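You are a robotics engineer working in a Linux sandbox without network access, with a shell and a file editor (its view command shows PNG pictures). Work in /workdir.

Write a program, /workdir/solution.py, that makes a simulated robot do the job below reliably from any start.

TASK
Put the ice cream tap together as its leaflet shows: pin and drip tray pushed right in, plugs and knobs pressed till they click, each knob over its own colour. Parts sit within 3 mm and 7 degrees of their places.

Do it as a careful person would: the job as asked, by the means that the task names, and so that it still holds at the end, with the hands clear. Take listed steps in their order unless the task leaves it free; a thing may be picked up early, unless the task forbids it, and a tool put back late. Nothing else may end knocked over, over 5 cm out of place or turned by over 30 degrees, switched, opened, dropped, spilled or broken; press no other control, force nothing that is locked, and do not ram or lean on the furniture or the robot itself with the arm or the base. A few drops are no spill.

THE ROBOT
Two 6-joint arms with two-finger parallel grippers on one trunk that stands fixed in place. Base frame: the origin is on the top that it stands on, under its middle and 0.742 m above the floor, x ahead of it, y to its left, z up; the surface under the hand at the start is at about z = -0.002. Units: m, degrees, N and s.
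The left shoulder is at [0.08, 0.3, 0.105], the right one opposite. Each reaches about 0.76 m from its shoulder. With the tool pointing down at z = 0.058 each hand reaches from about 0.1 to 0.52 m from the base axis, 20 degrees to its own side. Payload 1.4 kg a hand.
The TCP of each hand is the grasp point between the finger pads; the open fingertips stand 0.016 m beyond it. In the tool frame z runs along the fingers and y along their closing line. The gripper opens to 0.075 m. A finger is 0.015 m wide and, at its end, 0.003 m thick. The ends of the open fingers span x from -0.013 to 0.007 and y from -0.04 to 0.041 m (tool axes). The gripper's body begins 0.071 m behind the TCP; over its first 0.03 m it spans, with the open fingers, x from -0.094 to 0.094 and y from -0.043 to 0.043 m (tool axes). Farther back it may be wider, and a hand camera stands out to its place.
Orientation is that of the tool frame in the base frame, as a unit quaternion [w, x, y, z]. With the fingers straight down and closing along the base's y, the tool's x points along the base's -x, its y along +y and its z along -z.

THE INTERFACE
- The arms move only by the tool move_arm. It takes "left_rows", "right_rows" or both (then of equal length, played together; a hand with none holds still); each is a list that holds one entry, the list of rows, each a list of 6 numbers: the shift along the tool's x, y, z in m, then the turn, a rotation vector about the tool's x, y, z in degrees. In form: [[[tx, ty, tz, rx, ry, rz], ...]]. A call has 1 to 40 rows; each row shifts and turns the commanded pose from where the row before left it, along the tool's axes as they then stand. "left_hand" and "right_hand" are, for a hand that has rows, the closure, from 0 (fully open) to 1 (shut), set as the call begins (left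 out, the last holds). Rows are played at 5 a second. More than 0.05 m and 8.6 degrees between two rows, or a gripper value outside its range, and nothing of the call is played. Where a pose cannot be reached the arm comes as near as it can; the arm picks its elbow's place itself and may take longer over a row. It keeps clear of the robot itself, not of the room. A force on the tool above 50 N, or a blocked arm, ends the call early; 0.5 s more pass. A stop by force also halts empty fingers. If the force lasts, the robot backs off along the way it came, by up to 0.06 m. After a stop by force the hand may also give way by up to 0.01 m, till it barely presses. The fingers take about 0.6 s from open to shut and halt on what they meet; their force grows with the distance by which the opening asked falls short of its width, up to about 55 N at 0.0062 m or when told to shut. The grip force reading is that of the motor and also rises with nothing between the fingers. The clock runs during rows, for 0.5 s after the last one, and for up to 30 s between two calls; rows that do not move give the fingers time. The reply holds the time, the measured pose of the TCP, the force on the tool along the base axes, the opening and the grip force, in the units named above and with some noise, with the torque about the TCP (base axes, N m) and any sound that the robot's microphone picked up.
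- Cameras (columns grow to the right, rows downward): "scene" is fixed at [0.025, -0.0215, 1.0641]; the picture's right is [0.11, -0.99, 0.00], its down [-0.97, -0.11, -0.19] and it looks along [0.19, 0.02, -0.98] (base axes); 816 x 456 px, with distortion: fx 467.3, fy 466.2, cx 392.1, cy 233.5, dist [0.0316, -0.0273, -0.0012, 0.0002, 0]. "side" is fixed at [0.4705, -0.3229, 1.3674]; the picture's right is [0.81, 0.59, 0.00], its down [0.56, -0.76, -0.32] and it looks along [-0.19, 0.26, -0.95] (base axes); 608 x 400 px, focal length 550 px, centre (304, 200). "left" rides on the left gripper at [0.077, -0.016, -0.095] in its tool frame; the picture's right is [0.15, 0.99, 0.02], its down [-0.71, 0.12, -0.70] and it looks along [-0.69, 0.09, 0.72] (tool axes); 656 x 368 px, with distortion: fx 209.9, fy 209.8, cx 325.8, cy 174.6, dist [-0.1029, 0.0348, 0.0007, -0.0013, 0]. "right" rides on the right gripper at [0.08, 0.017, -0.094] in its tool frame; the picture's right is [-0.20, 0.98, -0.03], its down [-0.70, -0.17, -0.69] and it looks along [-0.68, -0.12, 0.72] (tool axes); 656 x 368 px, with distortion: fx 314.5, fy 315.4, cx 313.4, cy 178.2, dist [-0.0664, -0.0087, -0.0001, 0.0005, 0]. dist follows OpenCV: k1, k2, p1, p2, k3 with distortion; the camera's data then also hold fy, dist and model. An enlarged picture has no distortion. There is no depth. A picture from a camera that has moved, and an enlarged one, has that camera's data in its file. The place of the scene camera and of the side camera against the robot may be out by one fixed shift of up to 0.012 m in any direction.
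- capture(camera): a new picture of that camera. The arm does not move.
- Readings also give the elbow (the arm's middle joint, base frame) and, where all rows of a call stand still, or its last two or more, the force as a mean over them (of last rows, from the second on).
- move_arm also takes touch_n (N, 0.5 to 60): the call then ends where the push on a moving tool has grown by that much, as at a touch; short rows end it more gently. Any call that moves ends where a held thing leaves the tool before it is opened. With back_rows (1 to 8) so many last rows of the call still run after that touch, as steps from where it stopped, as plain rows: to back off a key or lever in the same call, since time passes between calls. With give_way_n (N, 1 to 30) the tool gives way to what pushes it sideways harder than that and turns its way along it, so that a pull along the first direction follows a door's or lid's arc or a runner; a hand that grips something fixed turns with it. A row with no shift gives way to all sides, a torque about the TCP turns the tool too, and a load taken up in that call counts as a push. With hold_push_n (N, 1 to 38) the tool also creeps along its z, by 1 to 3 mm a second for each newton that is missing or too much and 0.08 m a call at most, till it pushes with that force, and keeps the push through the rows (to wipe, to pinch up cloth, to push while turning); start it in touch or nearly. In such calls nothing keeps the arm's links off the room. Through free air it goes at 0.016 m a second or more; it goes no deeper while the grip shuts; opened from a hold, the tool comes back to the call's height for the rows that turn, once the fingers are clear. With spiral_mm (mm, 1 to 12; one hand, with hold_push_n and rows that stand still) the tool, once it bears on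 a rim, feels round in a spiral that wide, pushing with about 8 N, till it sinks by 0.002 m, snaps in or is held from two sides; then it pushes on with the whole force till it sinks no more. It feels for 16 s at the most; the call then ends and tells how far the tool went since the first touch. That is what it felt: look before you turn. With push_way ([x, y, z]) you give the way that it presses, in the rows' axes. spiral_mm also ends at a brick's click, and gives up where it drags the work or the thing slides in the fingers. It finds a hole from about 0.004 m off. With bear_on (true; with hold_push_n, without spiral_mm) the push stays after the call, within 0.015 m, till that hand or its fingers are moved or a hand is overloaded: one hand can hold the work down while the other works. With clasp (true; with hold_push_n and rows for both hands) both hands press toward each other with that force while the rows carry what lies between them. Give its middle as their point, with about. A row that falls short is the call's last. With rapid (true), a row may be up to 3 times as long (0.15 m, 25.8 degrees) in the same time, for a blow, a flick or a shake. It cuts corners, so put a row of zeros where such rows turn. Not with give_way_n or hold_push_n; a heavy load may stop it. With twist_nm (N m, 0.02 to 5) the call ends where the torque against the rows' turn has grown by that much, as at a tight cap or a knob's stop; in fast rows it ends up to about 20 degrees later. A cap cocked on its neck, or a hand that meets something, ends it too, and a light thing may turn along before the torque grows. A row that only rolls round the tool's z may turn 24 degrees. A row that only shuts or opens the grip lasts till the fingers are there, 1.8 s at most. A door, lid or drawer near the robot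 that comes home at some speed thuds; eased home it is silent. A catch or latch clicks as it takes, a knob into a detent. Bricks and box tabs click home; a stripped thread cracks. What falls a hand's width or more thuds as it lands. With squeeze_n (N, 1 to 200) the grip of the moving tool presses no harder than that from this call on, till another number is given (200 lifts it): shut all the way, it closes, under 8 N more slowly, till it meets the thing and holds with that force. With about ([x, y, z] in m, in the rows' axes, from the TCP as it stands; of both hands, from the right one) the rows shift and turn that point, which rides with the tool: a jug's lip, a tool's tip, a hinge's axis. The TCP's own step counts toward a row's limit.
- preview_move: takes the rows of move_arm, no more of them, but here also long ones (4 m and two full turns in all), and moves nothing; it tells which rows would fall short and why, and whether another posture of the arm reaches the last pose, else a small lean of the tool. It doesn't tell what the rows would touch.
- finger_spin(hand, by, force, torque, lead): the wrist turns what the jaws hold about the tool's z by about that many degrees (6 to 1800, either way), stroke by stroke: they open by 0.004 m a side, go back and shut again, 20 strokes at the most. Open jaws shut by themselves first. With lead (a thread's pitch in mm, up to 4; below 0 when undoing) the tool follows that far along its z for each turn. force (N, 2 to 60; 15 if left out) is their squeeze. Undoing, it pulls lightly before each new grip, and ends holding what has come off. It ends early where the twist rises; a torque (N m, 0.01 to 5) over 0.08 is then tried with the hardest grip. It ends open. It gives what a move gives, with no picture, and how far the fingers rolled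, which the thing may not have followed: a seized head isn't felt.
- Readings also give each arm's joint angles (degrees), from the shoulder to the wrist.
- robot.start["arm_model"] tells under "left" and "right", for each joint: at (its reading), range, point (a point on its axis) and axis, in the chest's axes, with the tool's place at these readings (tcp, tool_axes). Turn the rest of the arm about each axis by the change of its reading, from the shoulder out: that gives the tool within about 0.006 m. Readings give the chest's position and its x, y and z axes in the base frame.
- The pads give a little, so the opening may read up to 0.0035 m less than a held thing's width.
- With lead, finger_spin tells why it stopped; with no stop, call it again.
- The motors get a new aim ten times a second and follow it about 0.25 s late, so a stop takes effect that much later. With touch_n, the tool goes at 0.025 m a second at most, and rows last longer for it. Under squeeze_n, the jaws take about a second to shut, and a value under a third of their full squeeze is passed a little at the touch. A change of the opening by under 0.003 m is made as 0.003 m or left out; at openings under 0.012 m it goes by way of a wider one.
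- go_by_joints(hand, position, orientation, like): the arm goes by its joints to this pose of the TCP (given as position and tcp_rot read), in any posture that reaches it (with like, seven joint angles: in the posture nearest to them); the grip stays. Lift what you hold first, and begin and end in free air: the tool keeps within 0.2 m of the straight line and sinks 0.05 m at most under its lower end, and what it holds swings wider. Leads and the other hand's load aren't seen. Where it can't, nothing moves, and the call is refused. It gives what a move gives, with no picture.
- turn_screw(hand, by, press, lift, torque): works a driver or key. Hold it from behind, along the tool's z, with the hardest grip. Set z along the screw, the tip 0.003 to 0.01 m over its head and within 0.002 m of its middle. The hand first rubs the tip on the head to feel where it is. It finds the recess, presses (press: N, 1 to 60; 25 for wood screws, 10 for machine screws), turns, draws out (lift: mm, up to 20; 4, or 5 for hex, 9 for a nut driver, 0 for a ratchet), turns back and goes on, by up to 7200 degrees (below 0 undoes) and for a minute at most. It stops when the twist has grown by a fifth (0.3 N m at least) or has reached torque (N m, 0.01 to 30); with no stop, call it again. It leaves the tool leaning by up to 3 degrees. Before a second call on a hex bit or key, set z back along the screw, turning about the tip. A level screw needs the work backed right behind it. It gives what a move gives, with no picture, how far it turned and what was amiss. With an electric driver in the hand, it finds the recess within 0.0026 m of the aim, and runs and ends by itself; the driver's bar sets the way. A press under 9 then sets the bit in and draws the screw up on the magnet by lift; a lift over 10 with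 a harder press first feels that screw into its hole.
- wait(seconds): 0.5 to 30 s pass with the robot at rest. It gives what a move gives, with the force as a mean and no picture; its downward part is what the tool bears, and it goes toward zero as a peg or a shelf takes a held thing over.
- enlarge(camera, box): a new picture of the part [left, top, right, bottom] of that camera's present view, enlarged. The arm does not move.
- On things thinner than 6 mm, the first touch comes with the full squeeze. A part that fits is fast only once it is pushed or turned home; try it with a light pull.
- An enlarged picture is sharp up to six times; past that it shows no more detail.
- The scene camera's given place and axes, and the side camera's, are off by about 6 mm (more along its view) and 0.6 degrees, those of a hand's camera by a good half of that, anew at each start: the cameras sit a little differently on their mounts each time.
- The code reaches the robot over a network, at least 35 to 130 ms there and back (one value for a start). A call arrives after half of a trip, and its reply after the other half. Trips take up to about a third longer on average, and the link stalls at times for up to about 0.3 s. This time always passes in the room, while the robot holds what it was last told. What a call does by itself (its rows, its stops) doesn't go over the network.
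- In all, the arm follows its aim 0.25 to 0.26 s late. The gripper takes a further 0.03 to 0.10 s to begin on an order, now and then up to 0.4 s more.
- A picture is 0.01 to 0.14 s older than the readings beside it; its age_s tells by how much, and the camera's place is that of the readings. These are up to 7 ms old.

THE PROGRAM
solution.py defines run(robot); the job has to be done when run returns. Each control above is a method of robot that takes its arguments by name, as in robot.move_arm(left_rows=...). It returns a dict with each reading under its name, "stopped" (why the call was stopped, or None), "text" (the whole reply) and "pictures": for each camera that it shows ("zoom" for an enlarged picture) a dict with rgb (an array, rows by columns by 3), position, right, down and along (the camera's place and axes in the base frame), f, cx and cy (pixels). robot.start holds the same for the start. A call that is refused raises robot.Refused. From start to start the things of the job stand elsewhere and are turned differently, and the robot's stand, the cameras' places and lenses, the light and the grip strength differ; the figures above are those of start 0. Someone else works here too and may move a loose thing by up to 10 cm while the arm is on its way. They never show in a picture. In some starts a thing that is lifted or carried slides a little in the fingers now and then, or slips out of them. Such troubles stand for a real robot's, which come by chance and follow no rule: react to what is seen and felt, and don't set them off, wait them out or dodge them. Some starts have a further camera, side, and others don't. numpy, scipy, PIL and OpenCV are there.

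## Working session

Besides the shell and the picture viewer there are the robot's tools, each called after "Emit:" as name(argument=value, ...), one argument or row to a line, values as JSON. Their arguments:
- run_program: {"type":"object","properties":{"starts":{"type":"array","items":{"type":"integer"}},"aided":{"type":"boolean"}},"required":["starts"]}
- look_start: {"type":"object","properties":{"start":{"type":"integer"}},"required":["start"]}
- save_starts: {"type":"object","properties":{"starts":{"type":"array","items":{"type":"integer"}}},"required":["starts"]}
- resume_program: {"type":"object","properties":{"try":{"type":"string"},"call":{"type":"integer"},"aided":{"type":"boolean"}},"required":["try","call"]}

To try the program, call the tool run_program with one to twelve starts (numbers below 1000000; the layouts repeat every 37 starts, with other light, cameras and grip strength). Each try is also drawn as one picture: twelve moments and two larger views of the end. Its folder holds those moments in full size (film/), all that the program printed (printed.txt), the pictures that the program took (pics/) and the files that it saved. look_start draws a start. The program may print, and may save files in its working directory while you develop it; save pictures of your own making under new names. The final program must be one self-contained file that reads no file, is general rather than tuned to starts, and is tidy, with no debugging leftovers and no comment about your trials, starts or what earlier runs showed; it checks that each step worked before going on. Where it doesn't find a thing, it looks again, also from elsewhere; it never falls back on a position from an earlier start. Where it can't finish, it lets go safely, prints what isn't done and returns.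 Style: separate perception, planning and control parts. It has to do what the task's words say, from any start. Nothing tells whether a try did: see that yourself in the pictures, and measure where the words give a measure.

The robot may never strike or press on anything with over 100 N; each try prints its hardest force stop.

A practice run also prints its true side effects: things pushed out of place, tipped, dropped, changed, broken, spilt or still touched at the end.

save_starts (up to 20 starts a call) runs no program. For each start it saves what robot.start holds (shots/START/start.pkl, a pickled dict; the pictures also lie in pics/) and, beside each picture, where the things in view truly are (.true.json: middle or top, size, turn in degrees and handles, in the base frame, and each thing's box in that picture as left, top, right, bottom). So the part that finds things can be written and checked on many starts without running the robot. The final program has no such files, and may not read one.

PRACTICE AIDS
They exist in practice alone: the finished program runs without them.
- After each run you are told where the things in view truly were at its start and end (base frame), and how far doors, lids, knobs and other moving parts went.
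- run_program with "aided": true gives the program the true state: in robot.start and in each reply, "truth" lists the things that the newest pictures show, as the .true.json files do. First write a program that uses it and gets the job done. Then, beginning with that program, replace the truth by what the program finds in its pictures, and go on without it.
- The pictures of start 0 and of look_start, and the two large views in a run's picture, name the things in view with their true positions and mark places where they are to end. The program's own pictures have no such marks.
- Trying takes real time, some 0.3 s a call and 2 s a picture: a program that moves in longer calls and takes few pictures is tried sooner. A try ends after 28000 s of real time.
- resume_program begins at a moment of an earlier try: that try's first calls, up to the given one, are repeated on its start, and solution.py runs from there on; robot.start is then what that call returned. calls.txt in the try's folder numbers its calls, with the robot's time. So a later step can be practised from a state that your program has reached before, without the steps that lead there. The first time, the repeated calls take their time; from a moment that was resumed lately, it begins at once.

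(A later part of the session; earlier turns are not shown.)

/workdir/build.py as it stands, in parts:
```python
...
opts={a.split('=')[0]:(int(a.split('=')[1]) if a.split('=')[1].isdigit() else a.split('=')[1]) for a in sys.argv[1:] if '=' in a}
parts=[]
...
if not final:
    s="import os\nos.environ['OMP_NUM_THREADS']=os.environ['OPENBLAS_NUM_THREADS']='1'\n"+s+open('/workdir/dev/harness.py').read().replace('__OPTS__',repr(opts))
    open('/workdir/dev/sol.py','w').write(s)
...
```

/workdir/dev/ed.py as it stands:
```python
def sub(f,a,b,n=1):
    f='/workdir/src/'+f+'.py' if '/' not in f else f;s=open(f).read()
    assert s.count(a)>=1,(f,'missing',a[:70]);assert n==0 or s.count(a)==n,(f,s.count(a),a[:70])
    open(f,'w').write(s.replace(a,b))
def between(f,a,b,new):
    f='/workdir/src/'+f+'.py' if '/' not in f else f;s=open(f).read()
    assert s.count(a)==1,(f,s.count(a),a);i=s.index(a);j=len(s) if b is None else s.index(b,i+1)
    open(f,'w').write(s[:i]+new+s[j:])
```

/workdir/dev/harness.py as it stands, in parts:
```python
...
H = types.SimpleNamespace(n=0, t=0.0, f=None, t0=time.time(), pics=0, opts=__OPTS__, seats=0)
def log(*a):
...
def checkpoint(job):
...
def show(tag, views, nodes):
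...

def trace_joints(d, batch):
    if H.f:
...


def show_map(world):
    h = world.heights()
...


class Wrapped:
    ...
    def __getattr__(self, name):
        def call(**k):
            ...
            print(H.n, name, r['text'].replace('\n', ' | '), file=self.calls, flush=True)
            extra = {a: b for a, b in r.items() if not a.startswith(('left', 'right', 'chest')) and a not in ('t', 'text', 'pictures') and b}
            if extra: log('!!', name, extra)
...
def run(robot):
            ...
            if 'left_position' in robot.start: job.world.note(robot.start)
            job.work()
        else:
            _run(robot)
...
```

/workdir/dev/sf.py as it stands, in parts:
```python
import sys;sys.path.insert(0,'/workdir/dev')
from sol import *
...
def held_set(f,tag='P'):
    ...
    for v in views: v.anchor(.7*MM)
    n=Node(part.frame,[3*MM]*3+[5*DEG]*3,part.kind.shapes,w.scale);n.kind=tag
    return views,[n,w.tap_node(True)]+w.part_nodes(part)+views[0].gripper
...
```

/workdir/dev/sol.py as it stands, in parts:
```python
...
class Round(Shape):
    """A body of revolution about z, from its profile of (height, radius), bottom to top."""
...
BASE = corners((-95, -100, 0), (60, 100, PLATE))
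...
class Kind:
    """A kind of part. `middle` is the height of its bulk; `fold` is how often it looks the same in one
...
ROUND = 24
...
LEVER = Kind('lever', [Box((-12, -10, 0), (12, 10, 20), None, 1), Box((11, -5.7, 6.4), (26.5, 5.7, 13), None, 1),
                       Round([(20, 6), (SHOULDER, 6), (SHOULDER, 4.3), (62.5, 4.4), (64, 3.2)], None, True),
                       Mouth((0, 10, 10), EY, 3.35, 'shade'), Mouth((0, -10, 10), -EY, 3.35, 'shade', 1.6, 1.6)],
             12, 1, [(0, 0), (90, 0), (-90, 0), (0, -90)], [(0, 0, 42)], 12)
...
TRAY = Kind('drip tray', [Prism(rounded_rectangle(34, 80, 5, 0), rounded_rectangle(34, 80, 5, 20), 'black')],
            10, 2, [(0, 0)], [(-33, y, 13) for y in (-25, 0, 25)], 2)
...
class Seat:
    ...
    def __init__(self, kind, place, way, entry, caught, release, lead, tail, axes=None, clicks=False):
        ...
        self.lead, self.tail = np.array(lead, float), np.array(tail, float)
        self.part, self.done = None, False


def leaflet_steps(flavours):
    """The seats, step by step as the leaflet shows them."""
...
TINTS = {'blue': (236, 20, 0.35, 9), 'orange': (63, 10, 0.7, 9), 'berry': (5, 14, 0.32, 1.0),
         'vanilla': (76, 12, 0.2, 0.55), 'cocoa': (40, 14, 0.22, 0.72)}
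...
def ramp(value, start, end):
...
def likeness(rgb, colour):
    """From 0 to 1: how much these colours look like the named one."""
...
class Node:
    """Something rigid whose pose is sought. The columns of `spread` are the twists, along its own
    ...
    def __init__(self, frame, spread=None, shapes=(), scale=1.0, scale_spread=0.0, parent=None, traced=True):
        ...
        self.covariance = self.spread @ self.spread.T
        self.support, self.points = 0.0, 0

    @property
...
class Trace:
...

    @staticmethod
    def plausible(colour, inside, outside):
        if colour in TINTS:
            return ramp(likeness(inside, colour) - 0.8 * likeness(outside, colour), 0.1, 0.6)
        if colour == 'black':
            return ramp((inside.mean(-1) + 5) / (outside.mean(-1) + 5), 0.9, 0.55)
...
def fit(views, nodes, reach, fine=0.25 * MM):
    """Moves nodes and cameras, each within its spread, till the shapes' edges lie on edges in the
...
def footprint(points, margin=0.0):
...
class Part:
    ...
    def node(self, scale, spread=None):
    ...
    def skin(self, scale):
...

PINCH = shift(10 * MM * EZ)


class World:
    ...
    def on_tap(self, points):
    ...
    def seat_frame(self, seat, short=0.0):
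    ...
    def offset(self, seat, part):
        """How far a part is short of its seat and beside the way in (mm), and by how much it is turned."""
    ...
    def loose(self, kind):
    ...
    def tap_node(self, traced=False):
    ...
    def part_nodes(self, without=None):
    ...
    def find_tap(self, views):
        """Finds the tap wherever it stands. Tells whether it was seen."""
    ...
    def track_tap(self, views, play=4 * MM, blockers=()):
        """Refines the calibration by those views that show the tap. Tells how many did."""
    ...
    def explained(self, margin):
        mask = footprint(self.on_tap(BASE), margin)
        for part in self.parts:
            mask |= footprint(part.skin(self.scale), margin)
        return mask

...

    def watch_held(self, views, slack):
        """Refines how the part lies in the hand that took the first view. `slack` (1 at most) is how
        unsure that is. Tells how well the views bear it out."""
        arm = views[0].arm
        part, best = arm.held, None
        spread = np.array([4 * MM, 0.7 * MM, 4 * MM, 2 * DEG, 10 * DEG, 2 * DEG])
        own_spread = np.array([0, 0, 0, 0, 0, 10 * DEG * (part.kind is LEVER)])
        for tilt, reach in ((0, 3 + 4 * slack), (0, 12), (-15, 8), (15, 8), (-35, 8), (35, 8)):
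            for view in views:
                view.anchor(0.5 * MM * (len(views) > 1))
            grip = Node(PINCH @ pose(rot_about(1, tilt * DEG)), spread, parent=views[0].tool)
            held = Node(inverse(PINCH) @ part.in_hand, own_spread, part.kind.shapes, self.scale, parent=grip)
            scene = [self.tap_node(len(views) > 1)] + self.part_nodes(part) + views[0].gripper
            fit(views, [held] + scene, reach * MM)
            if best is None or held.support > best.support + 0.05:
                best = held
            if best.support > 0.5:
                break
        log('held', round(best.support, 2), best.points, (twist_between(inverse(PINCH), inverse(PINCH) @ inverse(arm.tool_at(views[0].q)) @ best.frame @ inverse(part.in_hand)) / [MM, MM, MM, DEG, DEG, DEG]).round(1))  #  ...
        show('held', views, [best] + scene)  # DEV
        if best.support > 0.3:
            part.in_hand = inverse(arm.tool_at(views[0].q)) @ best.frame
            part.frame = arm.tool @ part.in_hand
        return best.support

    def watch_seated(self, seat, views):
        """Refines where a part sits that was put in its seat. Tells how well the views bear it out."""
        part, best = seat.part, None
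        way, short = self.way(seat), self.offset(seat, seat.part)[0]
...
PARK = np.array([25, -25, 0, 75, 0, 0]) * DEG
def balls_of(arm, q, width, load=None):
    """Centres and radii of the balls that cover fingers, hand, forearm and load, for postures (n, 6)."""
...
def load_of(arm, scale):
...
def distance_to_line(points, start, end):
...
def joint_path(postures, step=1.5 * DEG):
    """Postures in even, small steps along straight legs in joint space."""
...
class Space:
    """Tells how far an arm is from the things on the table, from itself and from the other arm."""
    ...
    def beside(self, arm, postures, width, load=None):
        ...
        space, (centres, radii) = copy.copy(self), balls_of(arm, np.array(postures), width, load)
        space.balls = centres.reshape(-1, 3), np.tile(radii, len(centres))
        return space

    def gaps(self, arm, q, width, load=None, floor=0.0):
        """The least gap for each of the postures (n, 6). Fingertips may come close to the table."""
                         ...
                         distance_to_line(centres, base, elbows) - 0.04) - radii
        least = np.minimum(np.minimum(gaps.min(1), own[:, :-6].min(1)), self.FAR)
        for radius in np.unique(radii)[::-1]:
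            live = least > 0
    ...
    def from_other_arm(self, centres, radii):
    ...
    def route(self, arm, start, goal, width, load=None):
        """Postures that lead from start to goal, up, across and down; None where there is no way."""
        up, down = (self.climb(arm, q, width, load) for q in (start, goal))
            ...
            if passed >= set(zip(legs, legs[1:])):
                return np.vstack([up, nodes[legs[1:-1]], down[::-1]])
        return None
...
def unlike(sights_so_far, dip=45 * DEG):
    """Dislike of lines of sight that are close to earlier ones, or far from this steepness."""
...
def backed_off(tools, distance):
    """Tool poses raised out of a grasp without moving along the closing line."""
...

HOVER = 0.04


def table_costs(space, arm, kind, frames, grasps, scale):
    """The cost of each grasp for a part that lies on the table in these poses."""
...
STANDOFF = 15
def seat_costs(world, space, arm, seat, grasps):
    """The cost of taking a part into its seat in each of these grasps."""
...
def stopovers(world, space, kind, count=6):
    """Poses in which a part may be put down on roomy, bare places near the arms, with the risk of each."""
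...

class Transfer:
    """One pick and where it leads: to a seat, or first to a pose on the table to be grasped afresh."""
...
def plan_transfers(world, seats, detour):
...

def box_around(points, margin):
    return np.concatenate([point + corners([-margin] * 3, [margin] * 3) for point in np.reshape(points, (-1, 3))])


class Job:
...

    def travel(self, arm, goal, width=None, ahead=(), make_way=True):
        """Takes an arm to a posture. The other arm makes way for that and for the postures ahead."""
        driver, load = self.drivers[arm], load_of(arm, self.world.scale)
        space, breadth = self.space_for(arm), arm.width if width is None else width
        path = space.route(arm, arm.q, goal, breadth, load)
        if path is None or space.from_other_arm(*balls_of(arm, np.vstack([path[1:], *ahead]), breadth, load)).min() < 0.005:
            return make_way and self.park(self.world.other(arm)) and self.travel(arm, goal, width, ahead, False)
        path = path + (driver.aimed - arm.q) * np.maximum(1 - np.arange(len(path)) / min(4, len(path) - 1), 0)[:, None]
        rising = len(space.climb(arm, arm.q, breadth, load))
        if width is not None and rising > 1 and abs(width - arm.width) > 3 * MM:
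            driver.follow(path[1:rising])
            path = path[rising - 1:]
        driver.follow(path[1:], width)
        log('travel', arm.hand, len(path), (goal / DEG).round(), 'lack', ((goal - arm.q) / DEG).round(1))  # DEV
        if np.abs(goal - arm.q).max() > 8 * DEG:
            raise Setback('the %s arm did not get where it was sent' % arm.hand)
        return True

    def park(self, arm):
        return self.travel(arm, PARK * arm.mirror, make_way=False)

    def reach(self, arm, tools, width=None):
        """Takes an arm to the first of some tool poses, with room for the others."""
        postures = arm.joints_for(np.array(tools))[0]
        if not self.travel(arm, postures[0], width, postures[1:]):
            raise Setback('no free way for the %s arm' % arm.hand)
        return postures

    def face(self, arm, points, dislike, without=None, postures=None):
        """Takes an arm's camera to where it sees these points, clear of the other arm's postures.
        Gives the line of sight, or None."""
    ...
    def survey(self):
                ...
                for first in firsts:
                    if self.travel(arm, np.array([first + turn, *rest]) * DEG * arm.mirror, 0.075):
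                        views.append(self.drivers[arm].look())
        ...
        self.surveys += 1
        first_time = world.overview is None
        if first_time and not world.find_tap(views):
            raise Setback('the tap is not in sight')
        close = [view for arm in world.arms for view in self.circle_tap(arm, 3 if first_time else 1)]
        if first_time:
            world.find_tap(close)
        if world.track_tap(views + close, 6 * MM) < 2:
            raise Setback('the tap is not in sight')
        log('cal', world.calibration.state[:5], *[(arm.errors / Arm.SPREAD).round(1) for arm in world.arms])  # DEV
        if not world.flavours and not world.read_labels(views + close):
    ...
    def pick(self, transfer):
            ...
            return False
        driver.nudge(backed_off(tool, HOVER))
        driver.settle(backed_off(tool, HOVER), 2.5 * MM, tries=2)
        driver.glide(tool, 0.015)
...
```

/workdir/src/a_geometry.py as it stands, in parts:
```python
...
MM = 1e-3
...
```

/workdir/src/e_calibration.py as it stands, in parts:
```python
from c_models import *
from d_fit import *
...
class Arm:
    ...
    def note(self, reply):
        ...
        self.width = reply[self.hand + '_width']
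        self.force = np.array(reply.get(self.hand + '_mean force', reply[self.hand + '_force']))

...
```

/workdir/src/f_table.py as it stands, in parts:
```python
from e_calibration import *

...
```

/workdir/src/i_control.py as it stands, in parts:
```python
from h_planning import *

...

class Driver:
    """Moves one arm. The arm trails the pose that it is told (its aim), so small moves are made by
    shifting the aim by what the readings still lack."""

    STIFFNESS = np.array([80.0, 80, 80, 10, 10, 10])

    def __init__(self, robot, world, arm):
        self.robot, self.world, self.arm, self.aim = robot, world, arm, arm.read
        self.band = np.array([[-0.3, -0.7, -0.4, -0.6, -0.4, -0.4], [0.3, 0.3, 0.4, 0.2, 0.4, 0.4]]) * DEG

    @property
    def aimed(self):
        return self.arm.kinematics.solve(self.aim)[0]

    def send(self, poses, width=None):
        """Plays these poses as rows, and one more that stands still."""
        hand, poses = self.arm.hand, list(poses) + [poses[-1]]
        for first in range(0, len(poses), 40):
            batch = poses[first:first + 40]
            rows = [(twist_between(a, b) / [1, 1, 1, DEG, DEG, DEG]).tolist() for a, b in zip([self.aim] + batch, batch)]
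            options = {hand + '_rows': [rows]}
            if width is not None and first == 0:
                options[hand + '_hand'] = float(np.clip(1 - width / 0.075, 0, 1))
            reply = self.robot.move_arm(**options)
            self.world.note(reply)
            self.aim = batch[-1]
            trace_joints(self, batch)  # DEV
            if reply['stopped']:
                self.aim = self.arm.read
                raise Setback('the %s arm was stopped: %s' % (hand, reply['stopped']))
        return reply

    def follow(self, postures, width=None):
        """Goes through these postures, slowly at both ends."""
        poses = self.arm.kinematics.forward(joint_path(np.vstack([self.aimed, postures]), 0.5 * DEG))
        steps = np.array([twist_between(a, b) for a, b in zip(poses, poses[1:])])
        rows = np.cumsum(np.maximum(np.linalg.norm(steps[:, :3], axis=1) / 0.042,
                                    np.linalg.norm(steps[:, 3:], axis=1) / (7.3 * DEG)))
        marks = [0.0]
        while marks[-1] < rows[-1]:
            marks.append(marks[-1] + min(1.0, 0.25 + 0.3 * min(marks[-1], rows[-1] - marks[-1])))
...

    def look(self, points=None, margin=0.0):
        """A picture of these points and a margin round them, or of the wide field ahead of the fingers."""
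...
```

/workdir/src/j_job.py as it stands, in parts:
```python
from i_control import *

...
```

```bash
cd /workdir && grep -h -o "left hand out of reach[^|]*|[^|]*|" runs/010_start1/dbg/calls.txt | head -2; cat > tmp/e.py <<'EOF'
import sys;sys.path.insert(0,'/workdir/dev')
from ed import *
sub('e_calibration',"np.array(reply.get(self.hand + '_mean force', reply[self.hand + '_force']))","np.array(reply[self.hand + '_force'])")
# ---------- perception
sub('d_fit','''        self.support, self.points = 0.0, 0
''','''        self.support, self.points, self.shaded = 0.0, 0, False
''')
between('d_fit','''    @staticmethod
    def plausible''',"        if colour == 'black':",'''    def plausible(self, colour, inside, outside):
        if colour in TINTS:
            in_shade = 0.6 * self.node.shaded * ramp(inside.mean(-1) / (outside.mean(-1) + 5), 0.45, 0.25)
            return np.maximum(ramp(likeness(inside, colour) - 0.8 * likeness(outside, colour), 0.1, 0.6), in_shade)
''')
between('g_world','    def watch_held(','    def watch_seated','''    def watch_held(self, views, slack):
        """Refines how the part lies in the hand that took the first view. `slack` (1 at most) is how
        unsure that is. Tells how well the views bear it out."""
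        arm = views[0].arm
        part, best = arm.held, None
        spread = np.array([4 * MM, 0.7 * MM, 4 * MM, 2 * DEG, 8 * DEG, 2 * DEG])
        own_spread = np.array([0, 0, 0, 0, 0, 10 * DEG * (part.kind is LEVER)])
        guesses = [(0, 3 + 4 * slack, slack), (0, 12, 1)] + [(tilt, 8, 1) for tilt in (-15, 15, -35, 35)]
        for count, (tilt, reach, leeway) in enumerate(guesses):
            for view in views:
                view.anchor(0.5 * MM * (len(views) > 1))
            grip = Node(PINCH @ pose(rot_about(1, tilt * DEG)), spread * leeway, parent=views[0].tool)
            held = Node(inverse(PINCH) @ part.in_hand, own_spread * leeway, part.kind.shapes, self.scale, parent=grip)
            held.shaded = True
            scene = [self.tap_node(len(views) > 1)] + self.part_nodes(part) + views[0].gripper
            fit(views, [held] + scene, reach * MM)
            if best is None or held.support > best.support + 0.05:
                best = held
            if count and best.support > 0.45:
                break
        log('held', round(best.support, 2), best.points, (twist_between(inverse(PINCH), inverse(PINCH) @ inverse(arm.tool_at(views[0].q)) @ best.frame @ inverse(part.in_hand)) / [MM, MM, MM, DEG, DEG, DEG]).round(1))  # DEV
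        show('held', views, [best] + scene)  # DEV
        if best.support > SEEN:
            part.in_hand = inverse(arm.tool_at(views[0].q)) @ best.frame
            part.frame = arm.tool @ part.in_hand
        return best.support

''')
sub('g_world','PINCH = shift(10 * MM * EZ)\n','PINCH = shift(10 * MM * EZ)\nSEEN = 0.27\n')
sub('g_world','if best.support > 0.3:\n            part.frame = best.frame','if best.support > SEEN:\n            part.frame = best.frame')
sub('g_world','''        mask = footprint(self.on_tap(BASE), margin)
''','''        mask = footprint(self.on_tap(BASE), margin)
        for arm in self.arms:
            mask |= footprint(arm.kinematics.base + corners((-0.037, -0.1, 0), (0.037, 0.1, 0)), margin)
''')
# ---------- planning
sub('h_planning','''        space.balls = centres.reshape(-1, 3), np.tile(radii, len(centres))
''','''        upper = arm.kinematics.base + np.linspace(0, 0.8, 5)[:, None] * (centres[:, -1:] - arm.kinematics.base)
        centres, radii = np.concatenate([centres, upper], 1), np.append(radii, radii[-5:])
        space.balls = centres.reshape(-1, 3), np.tile(radii, len(centres))
''')
sub('h_planning','''        least = np.minimum(np.minimum(gaps.min(1), own[:, :-6].min(1)), self.FAR)
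''','''        gaps = np.minimum(gaps, distance_to_line(centres, base * [1, -1, 0], base * [1, -1, 2]) - 0.075 - radii)
        least = np.minimum(np.minimum(gaps.min(1), own[:, :-6].min(1)), self.FAR)
''')
sub('h_planning','''        """Postures that lead from start to goal, up, across and down; None where there is no way."""''','''        """Postures that lead from start to goal: up, across and down. None where there is no way."""''')
sub('h_planning','return np.vstack([up, nodes[legs[1:-1]], down[::-1]])','return up[1:], np.vstack([nodes[legs[1:]], down[-2:1:-1]]), down[:-1][1::-1]')
# ---------- control
between('i_control','class Driver:','    def look(','''class Driver:
    """Moves one arm. The arm trails the pose that it is told (its aim), so small moves are made by
    shifting the aim by what the readings still lack."""

    STIFFNESS = np.array([80.0, 80, 80, 10, 10, 10])

    def __init__(self, robot, world, arm):
        self.robot, self.world, self.arm = robot, world, arm
        self.aim, self.aim_known, self.clicks = arm.read, True, 0
        self.band = np.array([[-0.3, -0.7, -0.4, -0.6, -0.3, -0.3], [0.3, 0.4, 0.6, 0.2, 0.3, 0.3]]) * DEG

    @property
    def aimed(self):
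        return self.arm.kinematics.solve(self.aim)[0]

    @property
    def lag(self):
        return self.aimed - self.arm.q

    def send(self, poses, width=None):
        """Plays these poses as rows, and one more that stands still."""
        hand, poses = self.arm.hand, list(poses) + [poses[-1]]
        for first in range(0, len(poses), 40):
            batch = poses[first:first + 40]
            rows = [(twist_between(a, b) / [1, 1, 1, DEG, DEG, DEG]).tolist() for a, b in zip([self.aim] + batch, batch)]
            options = {hand + '_rows': [rows]}
            if width is not None and first == 0:
                options[hand + '_hand'] = float(np.clip(1 - width / WIDE_OPEN, 0, 1))
            self.aim = batch[-1]
            self.call(self.robot.move_arm, **options)

    def call(self, control, **options):
        try:
            reply = control(**options)
            self.world.note(reply)
            self.clicks += 'click' in reply['text']
            trouble = reply['stopped'] or next((str(reply[key]) for key in reply if 'out of reach' in key), None)
        except self.robot.Refused as refusal:
            trouble = str(refusal)
        if trouble:
            self.aim, self.aim_known = self.arm.read, False
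            raise Setback('the %s arm was stopped: %s' % (self.arm.hand, trouble))

    def renew_aim(self):
        """After a stop the aim is only roughly known. In free air, this sets it afresh."""
        if not self.aim_known:
            x, y, z, w = Rotation.from_matrix(self.aim[:3, :3]).as_quat().tolist()
            self.call(self.robot.go_by_joints, hand=self.arm.hand, position=self.aim[:3, 3].tolist(), orientation=[w, x, y, z])
            self.aim_known = True
            log('renewed', (self.lag / DEG).round(2))  # DEV

    def follow(self, postures, width=None):
        """Goes through these postures, slowly at both ends."""
        kinematics = self.arm.kinematics
        postures = np.clip(postures, kinematics.low + 0.3 * DEG, kinematics.high - 0.3 * DEG)
        poses = kinematics.forward(joint_path(np.vstack([self.aimed, postures]), 0.5 * DEG))
        steps = np.array([twist_between(a, b) for a, b in zip(poses, poses[1:])])
        rows = np.cumsum(np.maximum(np.linalg.norm(steps[:, :3], axis=1) / 0.042,
                                    np.linalg.norm(steps[:, 3:], axis=1) / (7.3 * DEG)))
        marks = [0.25]
        while marks[-1] < rows[-1]:
            marks.append(marks[-1] + min(1.0, 0.25 + 0.3 * min(marks[-1], rows[-1] - marks[-1])))
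        self.send(poses[np.searchsorted(rows, marks, 'right')], width)

    def grip(self, width):
        self.send([self.aim] * 4, width)

    def nudge(self, tool, free=True):
        """Shifts the aim by what the joints lack to this pose of the tool. A joint stays put within a band
        of lags, so the lag skips most of that band where the joint is to turn back. Moves in `free` air
        tell where the band's edges lie."""
        arm, start, lag = self.arm, self.arm.q, self.lag
        goal, room = arm.joints_for(tool)
        if room < -1.5 * DEG:
            raise Setback('the %s arm cannot reach there' % arm.hand)
        low, high = self.band.mean(0) + np.outer([-1, 1], np.maximum(np.ptp(self.band, axis=0) / 2 - 0.18 * DEG, 0))
        self.follow([goal + np.select([goal > start + 0.06 * DEG, goal < start - 0.06 * DEG],
                                      [np.maximum(lag, high), np.minimum(lag, low)], lag)])
        for side, moved in enumerate((arm.q < start - 0.25 * DEG, arm.q > start + 0.25 * DEG)):
            change = 0.3 * np.clip(self.lag - self.band[side], -DEG, DEG) * (moved & free)
            self.band[side] += change
            self.band[1 - side] += 0.3 * change

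    def settle(self, tool, tolerance, point=PINCH[:3, 3], way=np.zeros(3), tries=4):
        """Nudges till a point that rides with the tool is where this pose has it. A miss along `way`
        counts little. Tells the miss."""
        for left in range(tries, -1, -1):
            miss = apply(self.arm.tool, point) - apply(tool, point)
            miss = norm(miss - 0.75 * way * (miss @ way))
            if miss < tolerance or not left:
                return miss
            self.nudge(tool)

    def glide(self, tool, step, free=True):
        """Goes straight to a pose, and corrects the way at each step."""
        start = self.arm.tool
        count = math.ceil(norm(tool[:3, 3] - start[:3, 3]) / step)
        for k in range(count):
            self.nudge(blend(start, tool, (k + 1) / count), free)

    def feed(self, tool, way, marks, most=10.0):
        """Goes on along a line through a pose, from mark to mark. Where that takes a push of more
        than `most`, or the tool stays behind, it stops. Tells how far the tool got."""
        force, lag, reached = self.arm.force, (self.aim - self.arm.read)[:3, 3], 0.0
        for before, mark in zip([0.0] + list(marks), marks):
            self.nudge(shift(way * min(mark, reached + max(1.5 * (mark - before), 3 * MM))) @ tool, False)
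            reached = (self.arm.tool - tool)[:3, 3] @ way
            push, behind = (force - self.arm.force) @ way, ((self.aim - self.arm.read)[:3, 3] - lag) @ way
            log('  feed %.1f reached %.1f push %.1f behind %.1f off' % (mark / MM, reached / MM, push, behind / MM), (twist_between(shift(way * reached) @ tool, self.arm.tool) / [MM, MM, MM, DEG, DEG, DEG]).round(1))  # DEV
            if push > most or behind > 0.018:
                break
        return reached

    def bear(self, posture, force):
        """Aims beyond a posture by as much as makes the fingertips push with that force."""
        wrench = np.append(force, np.cross(0.016 * self.arm.read[:3, 2], force))
        self.follow([posture + self.arm.kinematics.jacobian(self.arm.q).T @ wrench / self.STIFFNESS])

    def relax(self):
        """Takes the aim back to where the arm is, so that the hand presses on nothing."""
        self.follow([self.arm.q + self.band.mean(0)])

''')
sub('h_planning','HOVER = 0.04\n','HOVER, WIDE_OPEN = 0.04, 0.075\n')
EOF
python3 tmp/e.py && python3 - <<'EOF'
import sys;sys.path.insert(0,'/workdir/dev')
from ed import *
between('j_job','    def travel(','    def reach(','''    def travel(self, arm, goal, width=None, ahead=(), make_way=True):
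        """Takes an arm to a posture. The other arm makes way for that and for the postures ahead."""
        driver, load = self.drivers[arm], load_of(arm, self.world.scale)
        space, breadth = self.space_for(arm), arm.width if width is None else width
        route = space.route(arm, arm.q, goal, breadth, load)
        if route is None or space.from_other_arm(*balls_of(arm, np.vstack([*route, *ahead]), breadth, load)).min() < 0.005:
            return make_way and self.park(self.world.other(arm)) and self.travel(arm, goal, width, ahead, False)
        up, across, down = route
        if len(up):
            driver.follow(up + driver.band.mean(0))
        driver.follow(across + driver.band.mean(0), width)
        if np.abs(across[-1] - arm.q).max() > 6 * DEG:
            driver.aim, driver.aim_known = arm.read, False
            raise Setback('the %s arm did not get where it was sent' % arm.hand)
        if len(down):
            driver.follow(down + driver.lag)
        log('travel', arm.hand, [len(leg) for leg in route], (goal / DEG).round(), 'lack', ((goal - arm.q) / DEG).round(1))  # DEV
        return True

    def park(self, arm):
        parked = norm(arm.q - PARK * arm.mirror) < 3 * DEG or self.travel(arm, PARK * arm.mirror, make_way=False)
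        if parked:
            self.drivers[arm].renew_aim()
        return parked

    def park_both(self):
        for arm in self.world.arms + self.world.arms[:1]:
            self.park(arm)

''')
between('j_job','''        first_time = world.overview is None
''',"        log('cal'",'''        first_time = world.overview is None
        if (first_time or not world.track_tap(views, 6 * MM)) and not world.find_tap(views):
            raise Setback('the tap is not in sight')
        close = [view for arm in world.arms for view in self.circle_tap(arm, 3 if first_time else 1)]
        if first_time:
            world.find_tap(close)
        if not world.track_tap(views * first_time + close, 6 * MM):
            raise Setback('the tap is not in sight')
''')
sub('j_job','* DEG * arm.mirror, 0.075)','* DEG * arm.mirror, WIDE_OPEN)')
between('j_job','''        driver.nudge(backed_off(tool, HOVER))
        driver.settle(backed_off''',None,'''        driver.glide(backed_off(tool, HOVER), 0.06)
        driver.settle(backed_off(tool, HOVER), 3 * MM)
        way = unit((tool - backed_off(tool, HOVER))[:3, 3])
        if driver.feed(backed_off(tool, HOVER), way, HOVER * np.array([0.3, 0.6, 0.85, 1])) < HOVER - 5 * MM:
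            raise Setback('the fingers meet something over the %s' % kind.name)
        miss = driver.settle(tool, 1.3 * MM, tries=3)
        driver.grip(0.0)
        log('picked', kind.name, 'miss %.1f width %.1f' % (miss / MM, arm.width / MM))  # DEV
        if not -5 < arm.width / MM - kind.width * world.scale < 3.5:
            driver.grip(max(width, arm.width + 8 * MM))
            raise Setback('the fingers missed the %s' % kind.name)
        in_hand = inverse(arm.tool) @ part.frame
        grip = inverse(part.frame) @ tool @ PINCH
        part.in_hand, arm.held = shift(-EY * (in_hand @ grip)[1, 3]) @ in_hand, part
        driver.glide(backed_off(tool, HOVER), 0.025)
        self.check_grip(arm)
        if world.watch_held([driver.look(part.skin(world.scale), 0.012)], 0.3) < SEEN:
            raise Setback('the %s is not seen in the fingers' % kind.name)
        return True

    def has_lost(self, arm):
        return arm.width < min(arm.held.kind.width - 4, 3) * MM

    def check_grip(self, arm):
        if self.has_lost(arm):
            raise Setback('the %s has slipped out of the fingers' % arm.held.kind.name)

    def let_go(self, arm, margin):
        driver, part = self.drivers[arm], arm.held
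        driver.relax()
        part.in_hand, arm.held = None, None
        driver.grip(arm.width + (2 * margin + 1.5) * MM)
        driver.glide(backed_off(arm.tool, 0.02), 0.008)

    def put_down(self, arm, frames):
        """Puts the held part on the table, in whichever of these poses is easiest."""
        world, driver, part = self.world, self.drivers[arm], arm.held
        tool = plan_put_down(world, arm, np.array(frames))
        if tool is None:
            raise Setback('the %s cannot be put down as it is held' % part.kind.name)
        self.reach(arm, [backed_off(tool, HOVER), tool])
        self.check_grip(arm)
        frame = tool @ part.in_hand
        world.watch_held([driver.look(part.skin(world.scale), 0.012)], 0.3)
        above = shift(8 * MM * EZ) @ frame @ inverse(part.in_hand)
        driver.glide(above, 0.018)
        driver.settle(above, 1.5 * MM)
        driver.feed(above, -EZ, np.array([3, 6, 8, 9]) * MM, 6)
        self.let_go(arm, 10)

    # Seating

    def post_witness(self, arm, postures, points, part):
        """Brings the other arm's camera to where it sees these points from another side. Gives the arms
        that can look."""
        other = self.world.other(arm)
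        own_sight = unit(points.mean(0) - (arm.tool_at(postures[-1]) @ arm.mount())[:3, 3])
        return [arm] + [other] * (self.face(other, points, unlike([own_sight], 30 * DEG), part, postures) is not None)

    def views_of(self, lookers, points):
        """Views of some points at the tap; the calibration learns from them."""
        views = [self.drivers[arm].look(points, 0.04) for arm in lookers]
        self.world.calibration.loosen_tap(0.15 * MM)
        if not self.world.track_tap(views, blockers=views[0].gripper):
            raise Setback('the tap is not where it was')
        return views

    def insert(self, arm, seat):
        """Takes the held part into its seat as far as the fingers can, and lets go."""
        world, driver, part = self.world, self.drivers[arm], arm.held
        size = world.scale * MM
        costs = seat_costs(world, Space(world), arm, seat, part.kind.turns @ inverse(part.in_hand))
        if np.isinf(costs.min()):
            raise Setback('the %s cannot be seated as it is held' % part.kind.name)
        part.in_hand = part.in_hand @ inverse(part.kind.turns[costs.argmin()])

        def tool_at(short):
            lift = 0.7 * MM * (part.kind in (LEVER, TRAY)) + 6 * MM * (short > seat.entry + 8 and not seat.way[2])
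            return shift(EZ * lift) @ world.seat_frame(seat, short) @ inverse(part.in_hand)

        def shown():
            return np.vstack([apply(part.frame, np.array([seat.lead, part.kind.middle, seat.tail]) * size), mouth])

        def observe(slack):
            self.check_grip(arm)
            support = world.watch_held(self.views_of(lookers, shown()), slack)
            log('offset', np.array(world.offset(seat, part)) / [1, 1, DEG])  # DEV
            return support

        def line_up(short):
            for _ in range(4):
                driver.glide(tool_at(short), 0.007)
                miss = driver.settle(tool_at(short), 0.8 * MM, apply(part.in_hand, seat.lead * size), world.way(seat))
                log('settled %.1f' % (miss / MM))  # DEV
                if observe(0.3) < SEEN:
                    raise Setback('the %s is not seen in the fingers' % part.kind.name)
                if world.offset(seat, part)[1] < 1.5:
                    return

        def back_out():
            depth = seat.entry + 8 - world.offset(seat, part)[0]
            driver.glide(shift(-world.way(seat) * max(depth, 1) * size) @ arm.tool, 0.006, False)

        postures = self.reach(arm, [tool_at(short) for short in (seat.entry + STANDOFF, seat.release, seat.entry)])
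        mouth = apply(world.seat_frame(seat, seat.entry + 2), seat.lead * size)
        near = part.kind.cover[np.linalg.norm(part.kind.cover - seat.lead, axis=1) < 45]
        points = np.vstack([apply(world.seat_frame(seat, seat.entry + 3), near * size), [mouth] * 5])
        lookers = self.post_witness(arm, postures, points, part)
        observe(1.0)
        start = seat.entry + 4
        length = start - seat.release + 0.5
        marks = [mark for mark in (2, 4, 6, 8.5, 11.5, 15, *range(19, 200, 5)) if mark < length - 1] + [length] * 2
        try:
            for _ in range(4):
                line_up(start)
                driver.clicks = 0
                driver.feed(tool_at(start), world.way(seat), np.array(marks) * size)
                driver.relax()
                observe(0.3)
                short, beside, turned = world.offset(seat, part)
                if short < seat.caught and beside < 6 and turned < 12 * DEG:
                    break
                back_out()
                observe(0.6)
            else:
                raise Setback('the %s does not go in' % part.kind.name)
        except Setback:
            back_out()
            raise
        part.seat, seat.part = seat, part
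        self.let_go(arm, 6)
        seat.clicked = driver.clicks > 0
        self.judge(seat, self.views_of(lookers, shown()))

    def judge(self, seat, views):
        """Notes whether the part in a seat is home. Tells whether it was seen."""
        seen = self.world.watch_seated(seat, views) > SEEN
        short, beside, turned = self.world.offset(seat, seat.part)
        if seen:
            seat.done = short < 1.5 and (seat.clicked or not seat.clicks)
        return seen

    def push_home(self, seat):
        """Pushes a part with shut fingers till it is home, and has clicked where it should."""
        world, part = self.world, seat.part
        size, way = world.scale * MM, world.way(seat)

        def tail():
            return apply(part.frame, seat.tail * size)

        planned, short = tail(), max(world.offset(seat, part)[0], 0)
        arm, touch = plan_push(world, part, planned, way, short * size)
        if arm is None:
            raise Setback('there is no room to push the %s' % part.kind.name)
        driver = self.drivers[arm]
        postures = self.reach(arm, [shift(way * ahead) @ touch for ahead in (-0.015, short * size, -0.015)], 0.0)
        lookers = self.post_witness(arm, postures, box_around(planned + way * (short * size + 0.005), 0.008), part)
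        for force in (30, 42, 48, 0) if seat.clicks else (12, 25, 40, 0):
            self.judge(seat, self.views_of(lookers, [tail(), tail() + way * (short * size + 0.02)]))
            short = world.offset(seat, part)[0]
            if seat.done:
                return
            if not force:
                raise Setback('the %s does not go home' % part.kind.name)
            start = shift(tail() - planned - way * 0.005) @ touch
            driver.glide(start, 0.006)
            driver.settle(start, 1.0 * MM, way=way)
            free, driver.clicks = arm.force, 0
            driver.feed(start, way, np.arange(3, short + 12, 3) * MM, 4)
            for push in np.arange(6, force + 1, 6):
                if driver.clicks:
                    break
                reached = (arm.tool - start)[:3, 3] @ way
                driver.bear(arm.joints_for(shift(way * reached) @ start)[0] + driver.band.mean(0), way * push)
                log('  press', push, arm.force - free, ((arm.tool - start)[:3, 3] / MM).round(1), (twist_between(start, arm.tool)[3:] / DEG).round(1))  # DEV
            seat.clicked |= driver.clicks > 0
            driver.relax()
            driver.glide(shift(-way * 0.016) @ arm.tool, 0.009)

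    def fill(self, seats):
        """Fills one of these seats, the one farthest from where its parts lie."""
        world = self.world
        lying = [part.frame[:3, 3] for seat in seats for part in world.loose(seat.kind)]
        seats = sorted(seats, key=lambda seat: -sum(norm(world.on_tap(seat.place) - place) for place in lying))
        seats = [seat for seat in seats if world.loose(seat.kind)]
        if not seats:
            raise Setback('a part is not in sight')
        seats = [seat for seat in seats if seat.kind is seats[0].kind]
        for attempt in range(7):
            transfers = plan_transfers(world, seats, 2.5 + 0.5 * attempt)
            if not transfers:
                break
            transfer = min(transfers, key=lambda option: seats.index(option.seat))
            log('transfer', transfer.part.kind.name, transfer.seat.place, transfer.arm.hand, round(transfer.cost, 1), 'lean', round(math.atan2(-transfer.grasp[2, 0], -transfer.grasp[2, 2]) / DEG), transfer.stopover is not None and transfer.stopover[:3, 3])  # DEV
            if not self.pick(transfer):
                continue
            if transfer.stopover is None:
                return self.insert(transfer.arm, transfer.seat)
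            self.put_down(transfer.arm, [transfer.stopover])
        raise Setback('the %s cannot be brought to its seat' % seats[0].kind.name)

    # The whole job

    def begin(self):
        for arm, driver in self.drivers.items():
            raised = pose(tool_axes(0, 15 * DEG), arm.read[:3, 3] + [-0.085, 0, 0.07])
            driver.send([blend(arm.read, raised, share) for share in (0.2, 0.5, 0.8, 1)])
            driver.follow([PARK * arm.mirror])

    def clear_hands(self):
        """Puts down what the hands still hold, and parks them."""
        world = self.world
        for arm, driver in self.drivers.items():
            driver.relax()
            if arm.held and self.has_lost(arm):
                world.parts.remove(arm.held)
                arm.held = None
            if arm.held:
                self.put_down(arm, [frame for frame, _ in stopovers(world, Space(world), arm.held.kind)])
        self.park_both()

    def assemble(self):
        self.steps = self.steps or leaflet_steps(self.world.flavours)
        for step in self.steps:
            while not all(seat.done for seat in step):
                checkpoint(self)  # DEV
                waiting = [seat for seat in step if seat.part and not seat.done]
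                if waiting:
                    self.push_home(waiting[0])
                else:
                    self.fill([seat for seat in step if not seat.part])

    def work(self):
        for _ in range(SETBACKS):
            try:
                if self.surveys:
                    self.clear_hands()
                else:
                    self.begin()
                self.survey()
                self.assemble()
                break
            except Setback as setback:
                log('SETBACK', setback)  # DEV
                print('Setback:', setback)
        self.clear_hands()


def run(robot):
    Job(robot).work()
''')
sub('j_job','\n\n\ndef box_around','\nSETBACKS = 3\n\n\ndef box_around')
sub('c_models','self.part, self.done = None, False','self.part, self.done, self.clicked = None, False, False')
sub('h_planning','class Transfer:','''def plan_put_down(world, arm, frames):
    """The tool's pose that puts the held part into the easiest of these poses on the table, or None."""
    kind = arm.held.kind
    grasps = (kind.turns @ inverse(arm.held.in_hand))[None]
    costs = table_costs(Space(world), arm, kind, shift(2 * MM * EZ) @ frames, grasps, world.scale)[:, 0]
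    frame, turn = np.unravel_index(costs.argmin(), costs.shape)
    return frames[frame] @ grasps[0, turn] if np.isfinite(costs.min()) else None


class Transfer:''')
sub('/workdir/dev/harness.py','''            job.work()
''','''            try:
                job.assemble(); job.clear_hands()
            except Setback as e:
                log('SETBACK', e); print('Setback:', e)
                if H.opts.get('go', 1): job.work()
''')
between('/workdir/dev/harness.py','def trace_joints','def show_map','')
sub('/workdir/dev/harness.py',"not a.startswith(('left', 'right', 'chest'))","not a.startswith(('left_', 'right_', 'chest', 'left joints', 'right joints'))")
EOF
python3 build.py && sed -i "s/par=dict(r=13.*/par=dict(r=13,c0=1.5,c0r=1.5,z1=57,rn=6,z2=68.6,rh=13,z3=86,c3=1.8,c3r=1.8)/" tmp/v.py && sed -i "s/n.kind=tag/n.kind=tag;n.shaded=True/" dev/sf.py && python3 tmp/v.py
```

```text
left hand out of reach, approached as far as the arm can: row 9 (row 9: the arm would meet the other arm; short by 0.011 m and 6.0 degrees) | right_position: [0.2661, -0.3963, 0.2876] |
2561 lines
18
r=12.84, c0=1.68, c0r=2.05, z1=56.19, rn=5.84, z2=68.75, rh=12.89, z3=85.14, c3=1.78, c3r=0.05
sd r=0.04, c0=0.35, c0r=0.45, z1=0.32, rn=0.10, z2=0.33, rh=0.09, z3=0.35, c3=1.49, c3r=0.19 | fit 0.7065390089477819
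```

```bash
cd /workdir && python3 - <<'EOF'
import json,glob
for s in (0,5,7):
    T={}
    for f in glob.glob(f'/workdir/shots/{s}/pics/*.true.json'):
        j=json.load(open(f))
        for t in (j['things'] if isinstance(j,dict) else j): T[t['name']]=t
    print(s,{k:v.get('size') for k,v in T.items() if k in('draw valve','draw lever','ice cream tap','bleed plug','lever knob','pivot pin','drip tray')})
EOF
grep -h "\] cal" runs/010_start{0,5,7}/dbg/log.txt | cut -c1-60
```

```text
0 {'draw valve': [0.026, 0.026, 0.085], 'draw lever': [0.02, 0.038, 0.063], 'pivot pin': [0.171, 0.018, 0.018], 'drip tray': [0.158, 0.067, 0.02], 'lever knob': [0.025, 0.025, 0.033], 'bleed plug': [0.022, 0.022, 0.038]}
5 {'draw valve': [0.025, 0.025, 0.082], 'draw lever': [0.019, 0.037, 0.061], 'pivot pin': [0.165, 0.018, 0.018], 'drip tray': [0.152, 0.065, 0.019], 'lever knob': [0.024, 0.024, 0.032], 'bleed plug': [0.021, 0.021, 0.037]}
7 {'draw valve': [0.028, 0.028, 0.093], 'draw lever': [0.022, 0.042, 0.069], 'pivot pin': [0.187, 0.02, 0.02], 'drip tray': [0.173, 0.073, 0.022], 'lever knob': [0.027, 0.027, 0.037], 'bleed plug': [0.024, 0.024, 0.042]}
[56 129s] cal [ 0.393  0.015 -0.004  0.179  0.987] [-0.4  0.
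[56 118s] cal [ 0.421 -0.022 -0.003  0.261  0.951] [ 0.5 -0.
[56 122s] cal [ 0.417 -0.109 -0.004  0.212  1.08 ] [ 0.6 -0.
```

View /workdir/tmp/m.png

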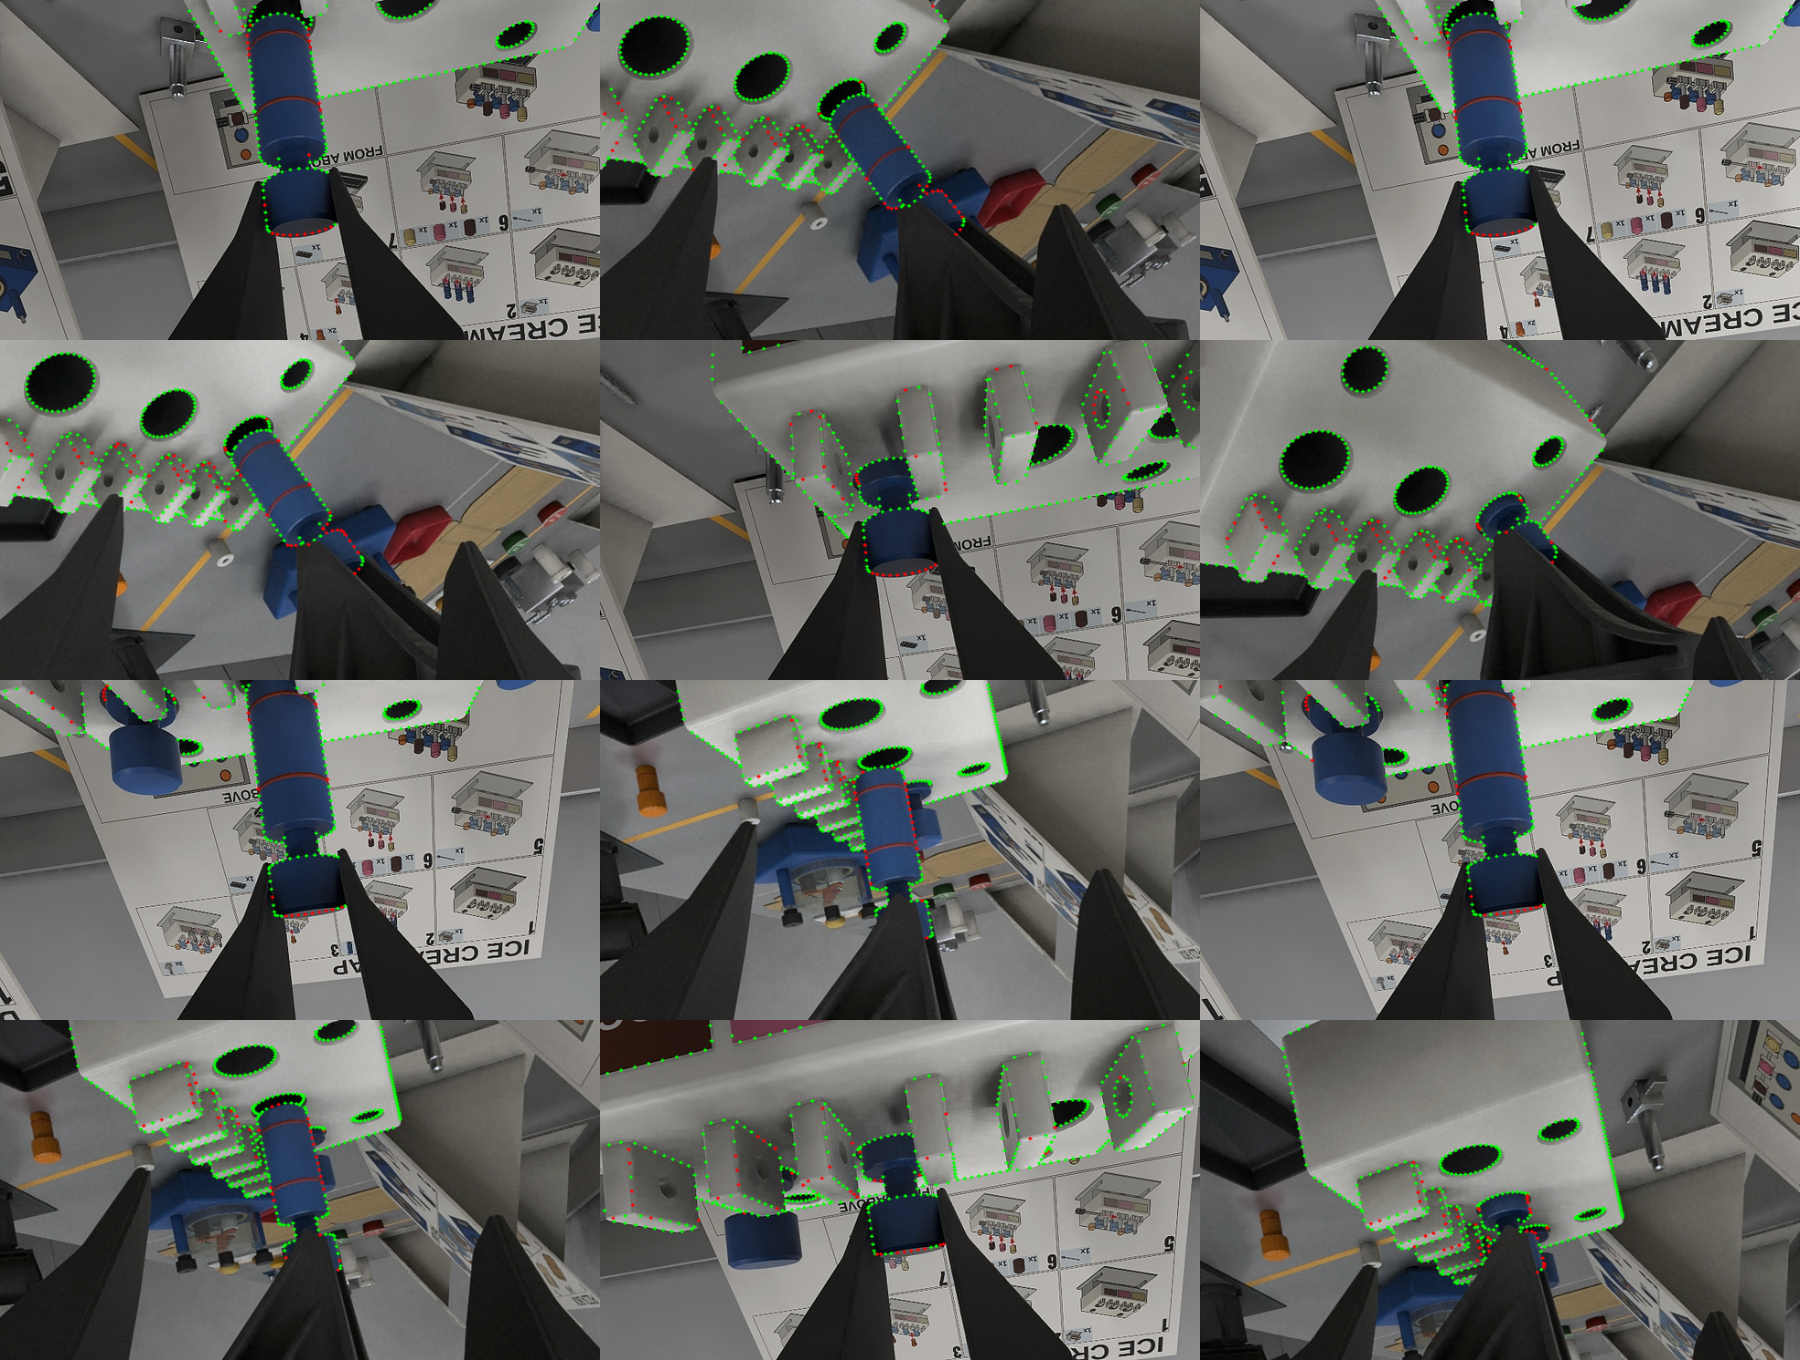

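```bash
cd /workdir && python3 - <<'EOF'
import sys;sys.path.insert(0,'/workdir/dev')
from ed import *
between('c_models',"VALVE = Kind(","PLUG = Kind(","""VALVE = Kind('valve', [Round([(0, 10.9), (1.8, 12.9), (56.4, 12.9), (56.4, 5.9), (69, 5.9), (69, 12.9), (85.2, 12.9),
                              (85.8, 12.3)], 'blue')], 43, ROUND, [(0, 0), (0, 90)], [(0, 0, 76)], 26)
""")
EOF
python3 build.py; rm -rf runs/010_start1/dbg/*.pkl runs/009*/dbg
cat > dev/lg.sh <<'EOF'
#!/bin/bash
# lg.sh run start [from] [to]
awk -v a=${3:-0} -v b=${4:-99999} '{n=substr($1,2)+0; if(substr($1,1,1)!="[" || (n>=a && n<=b)) print}' /workdir/runs/$(printf %03d $1)_start$2/dbg/log.txt | grep -v "${SKIP:-  feed\|  tap \|travel\|CHECKP\|\] cal}" | sed 's/  */ /g; s/\[ /[/g; s/array//g; s/np.float64//g' | cut -c1-${W:-170}
EOF
chmod +x dev/lg.sh
```

```text
2561 lines
```

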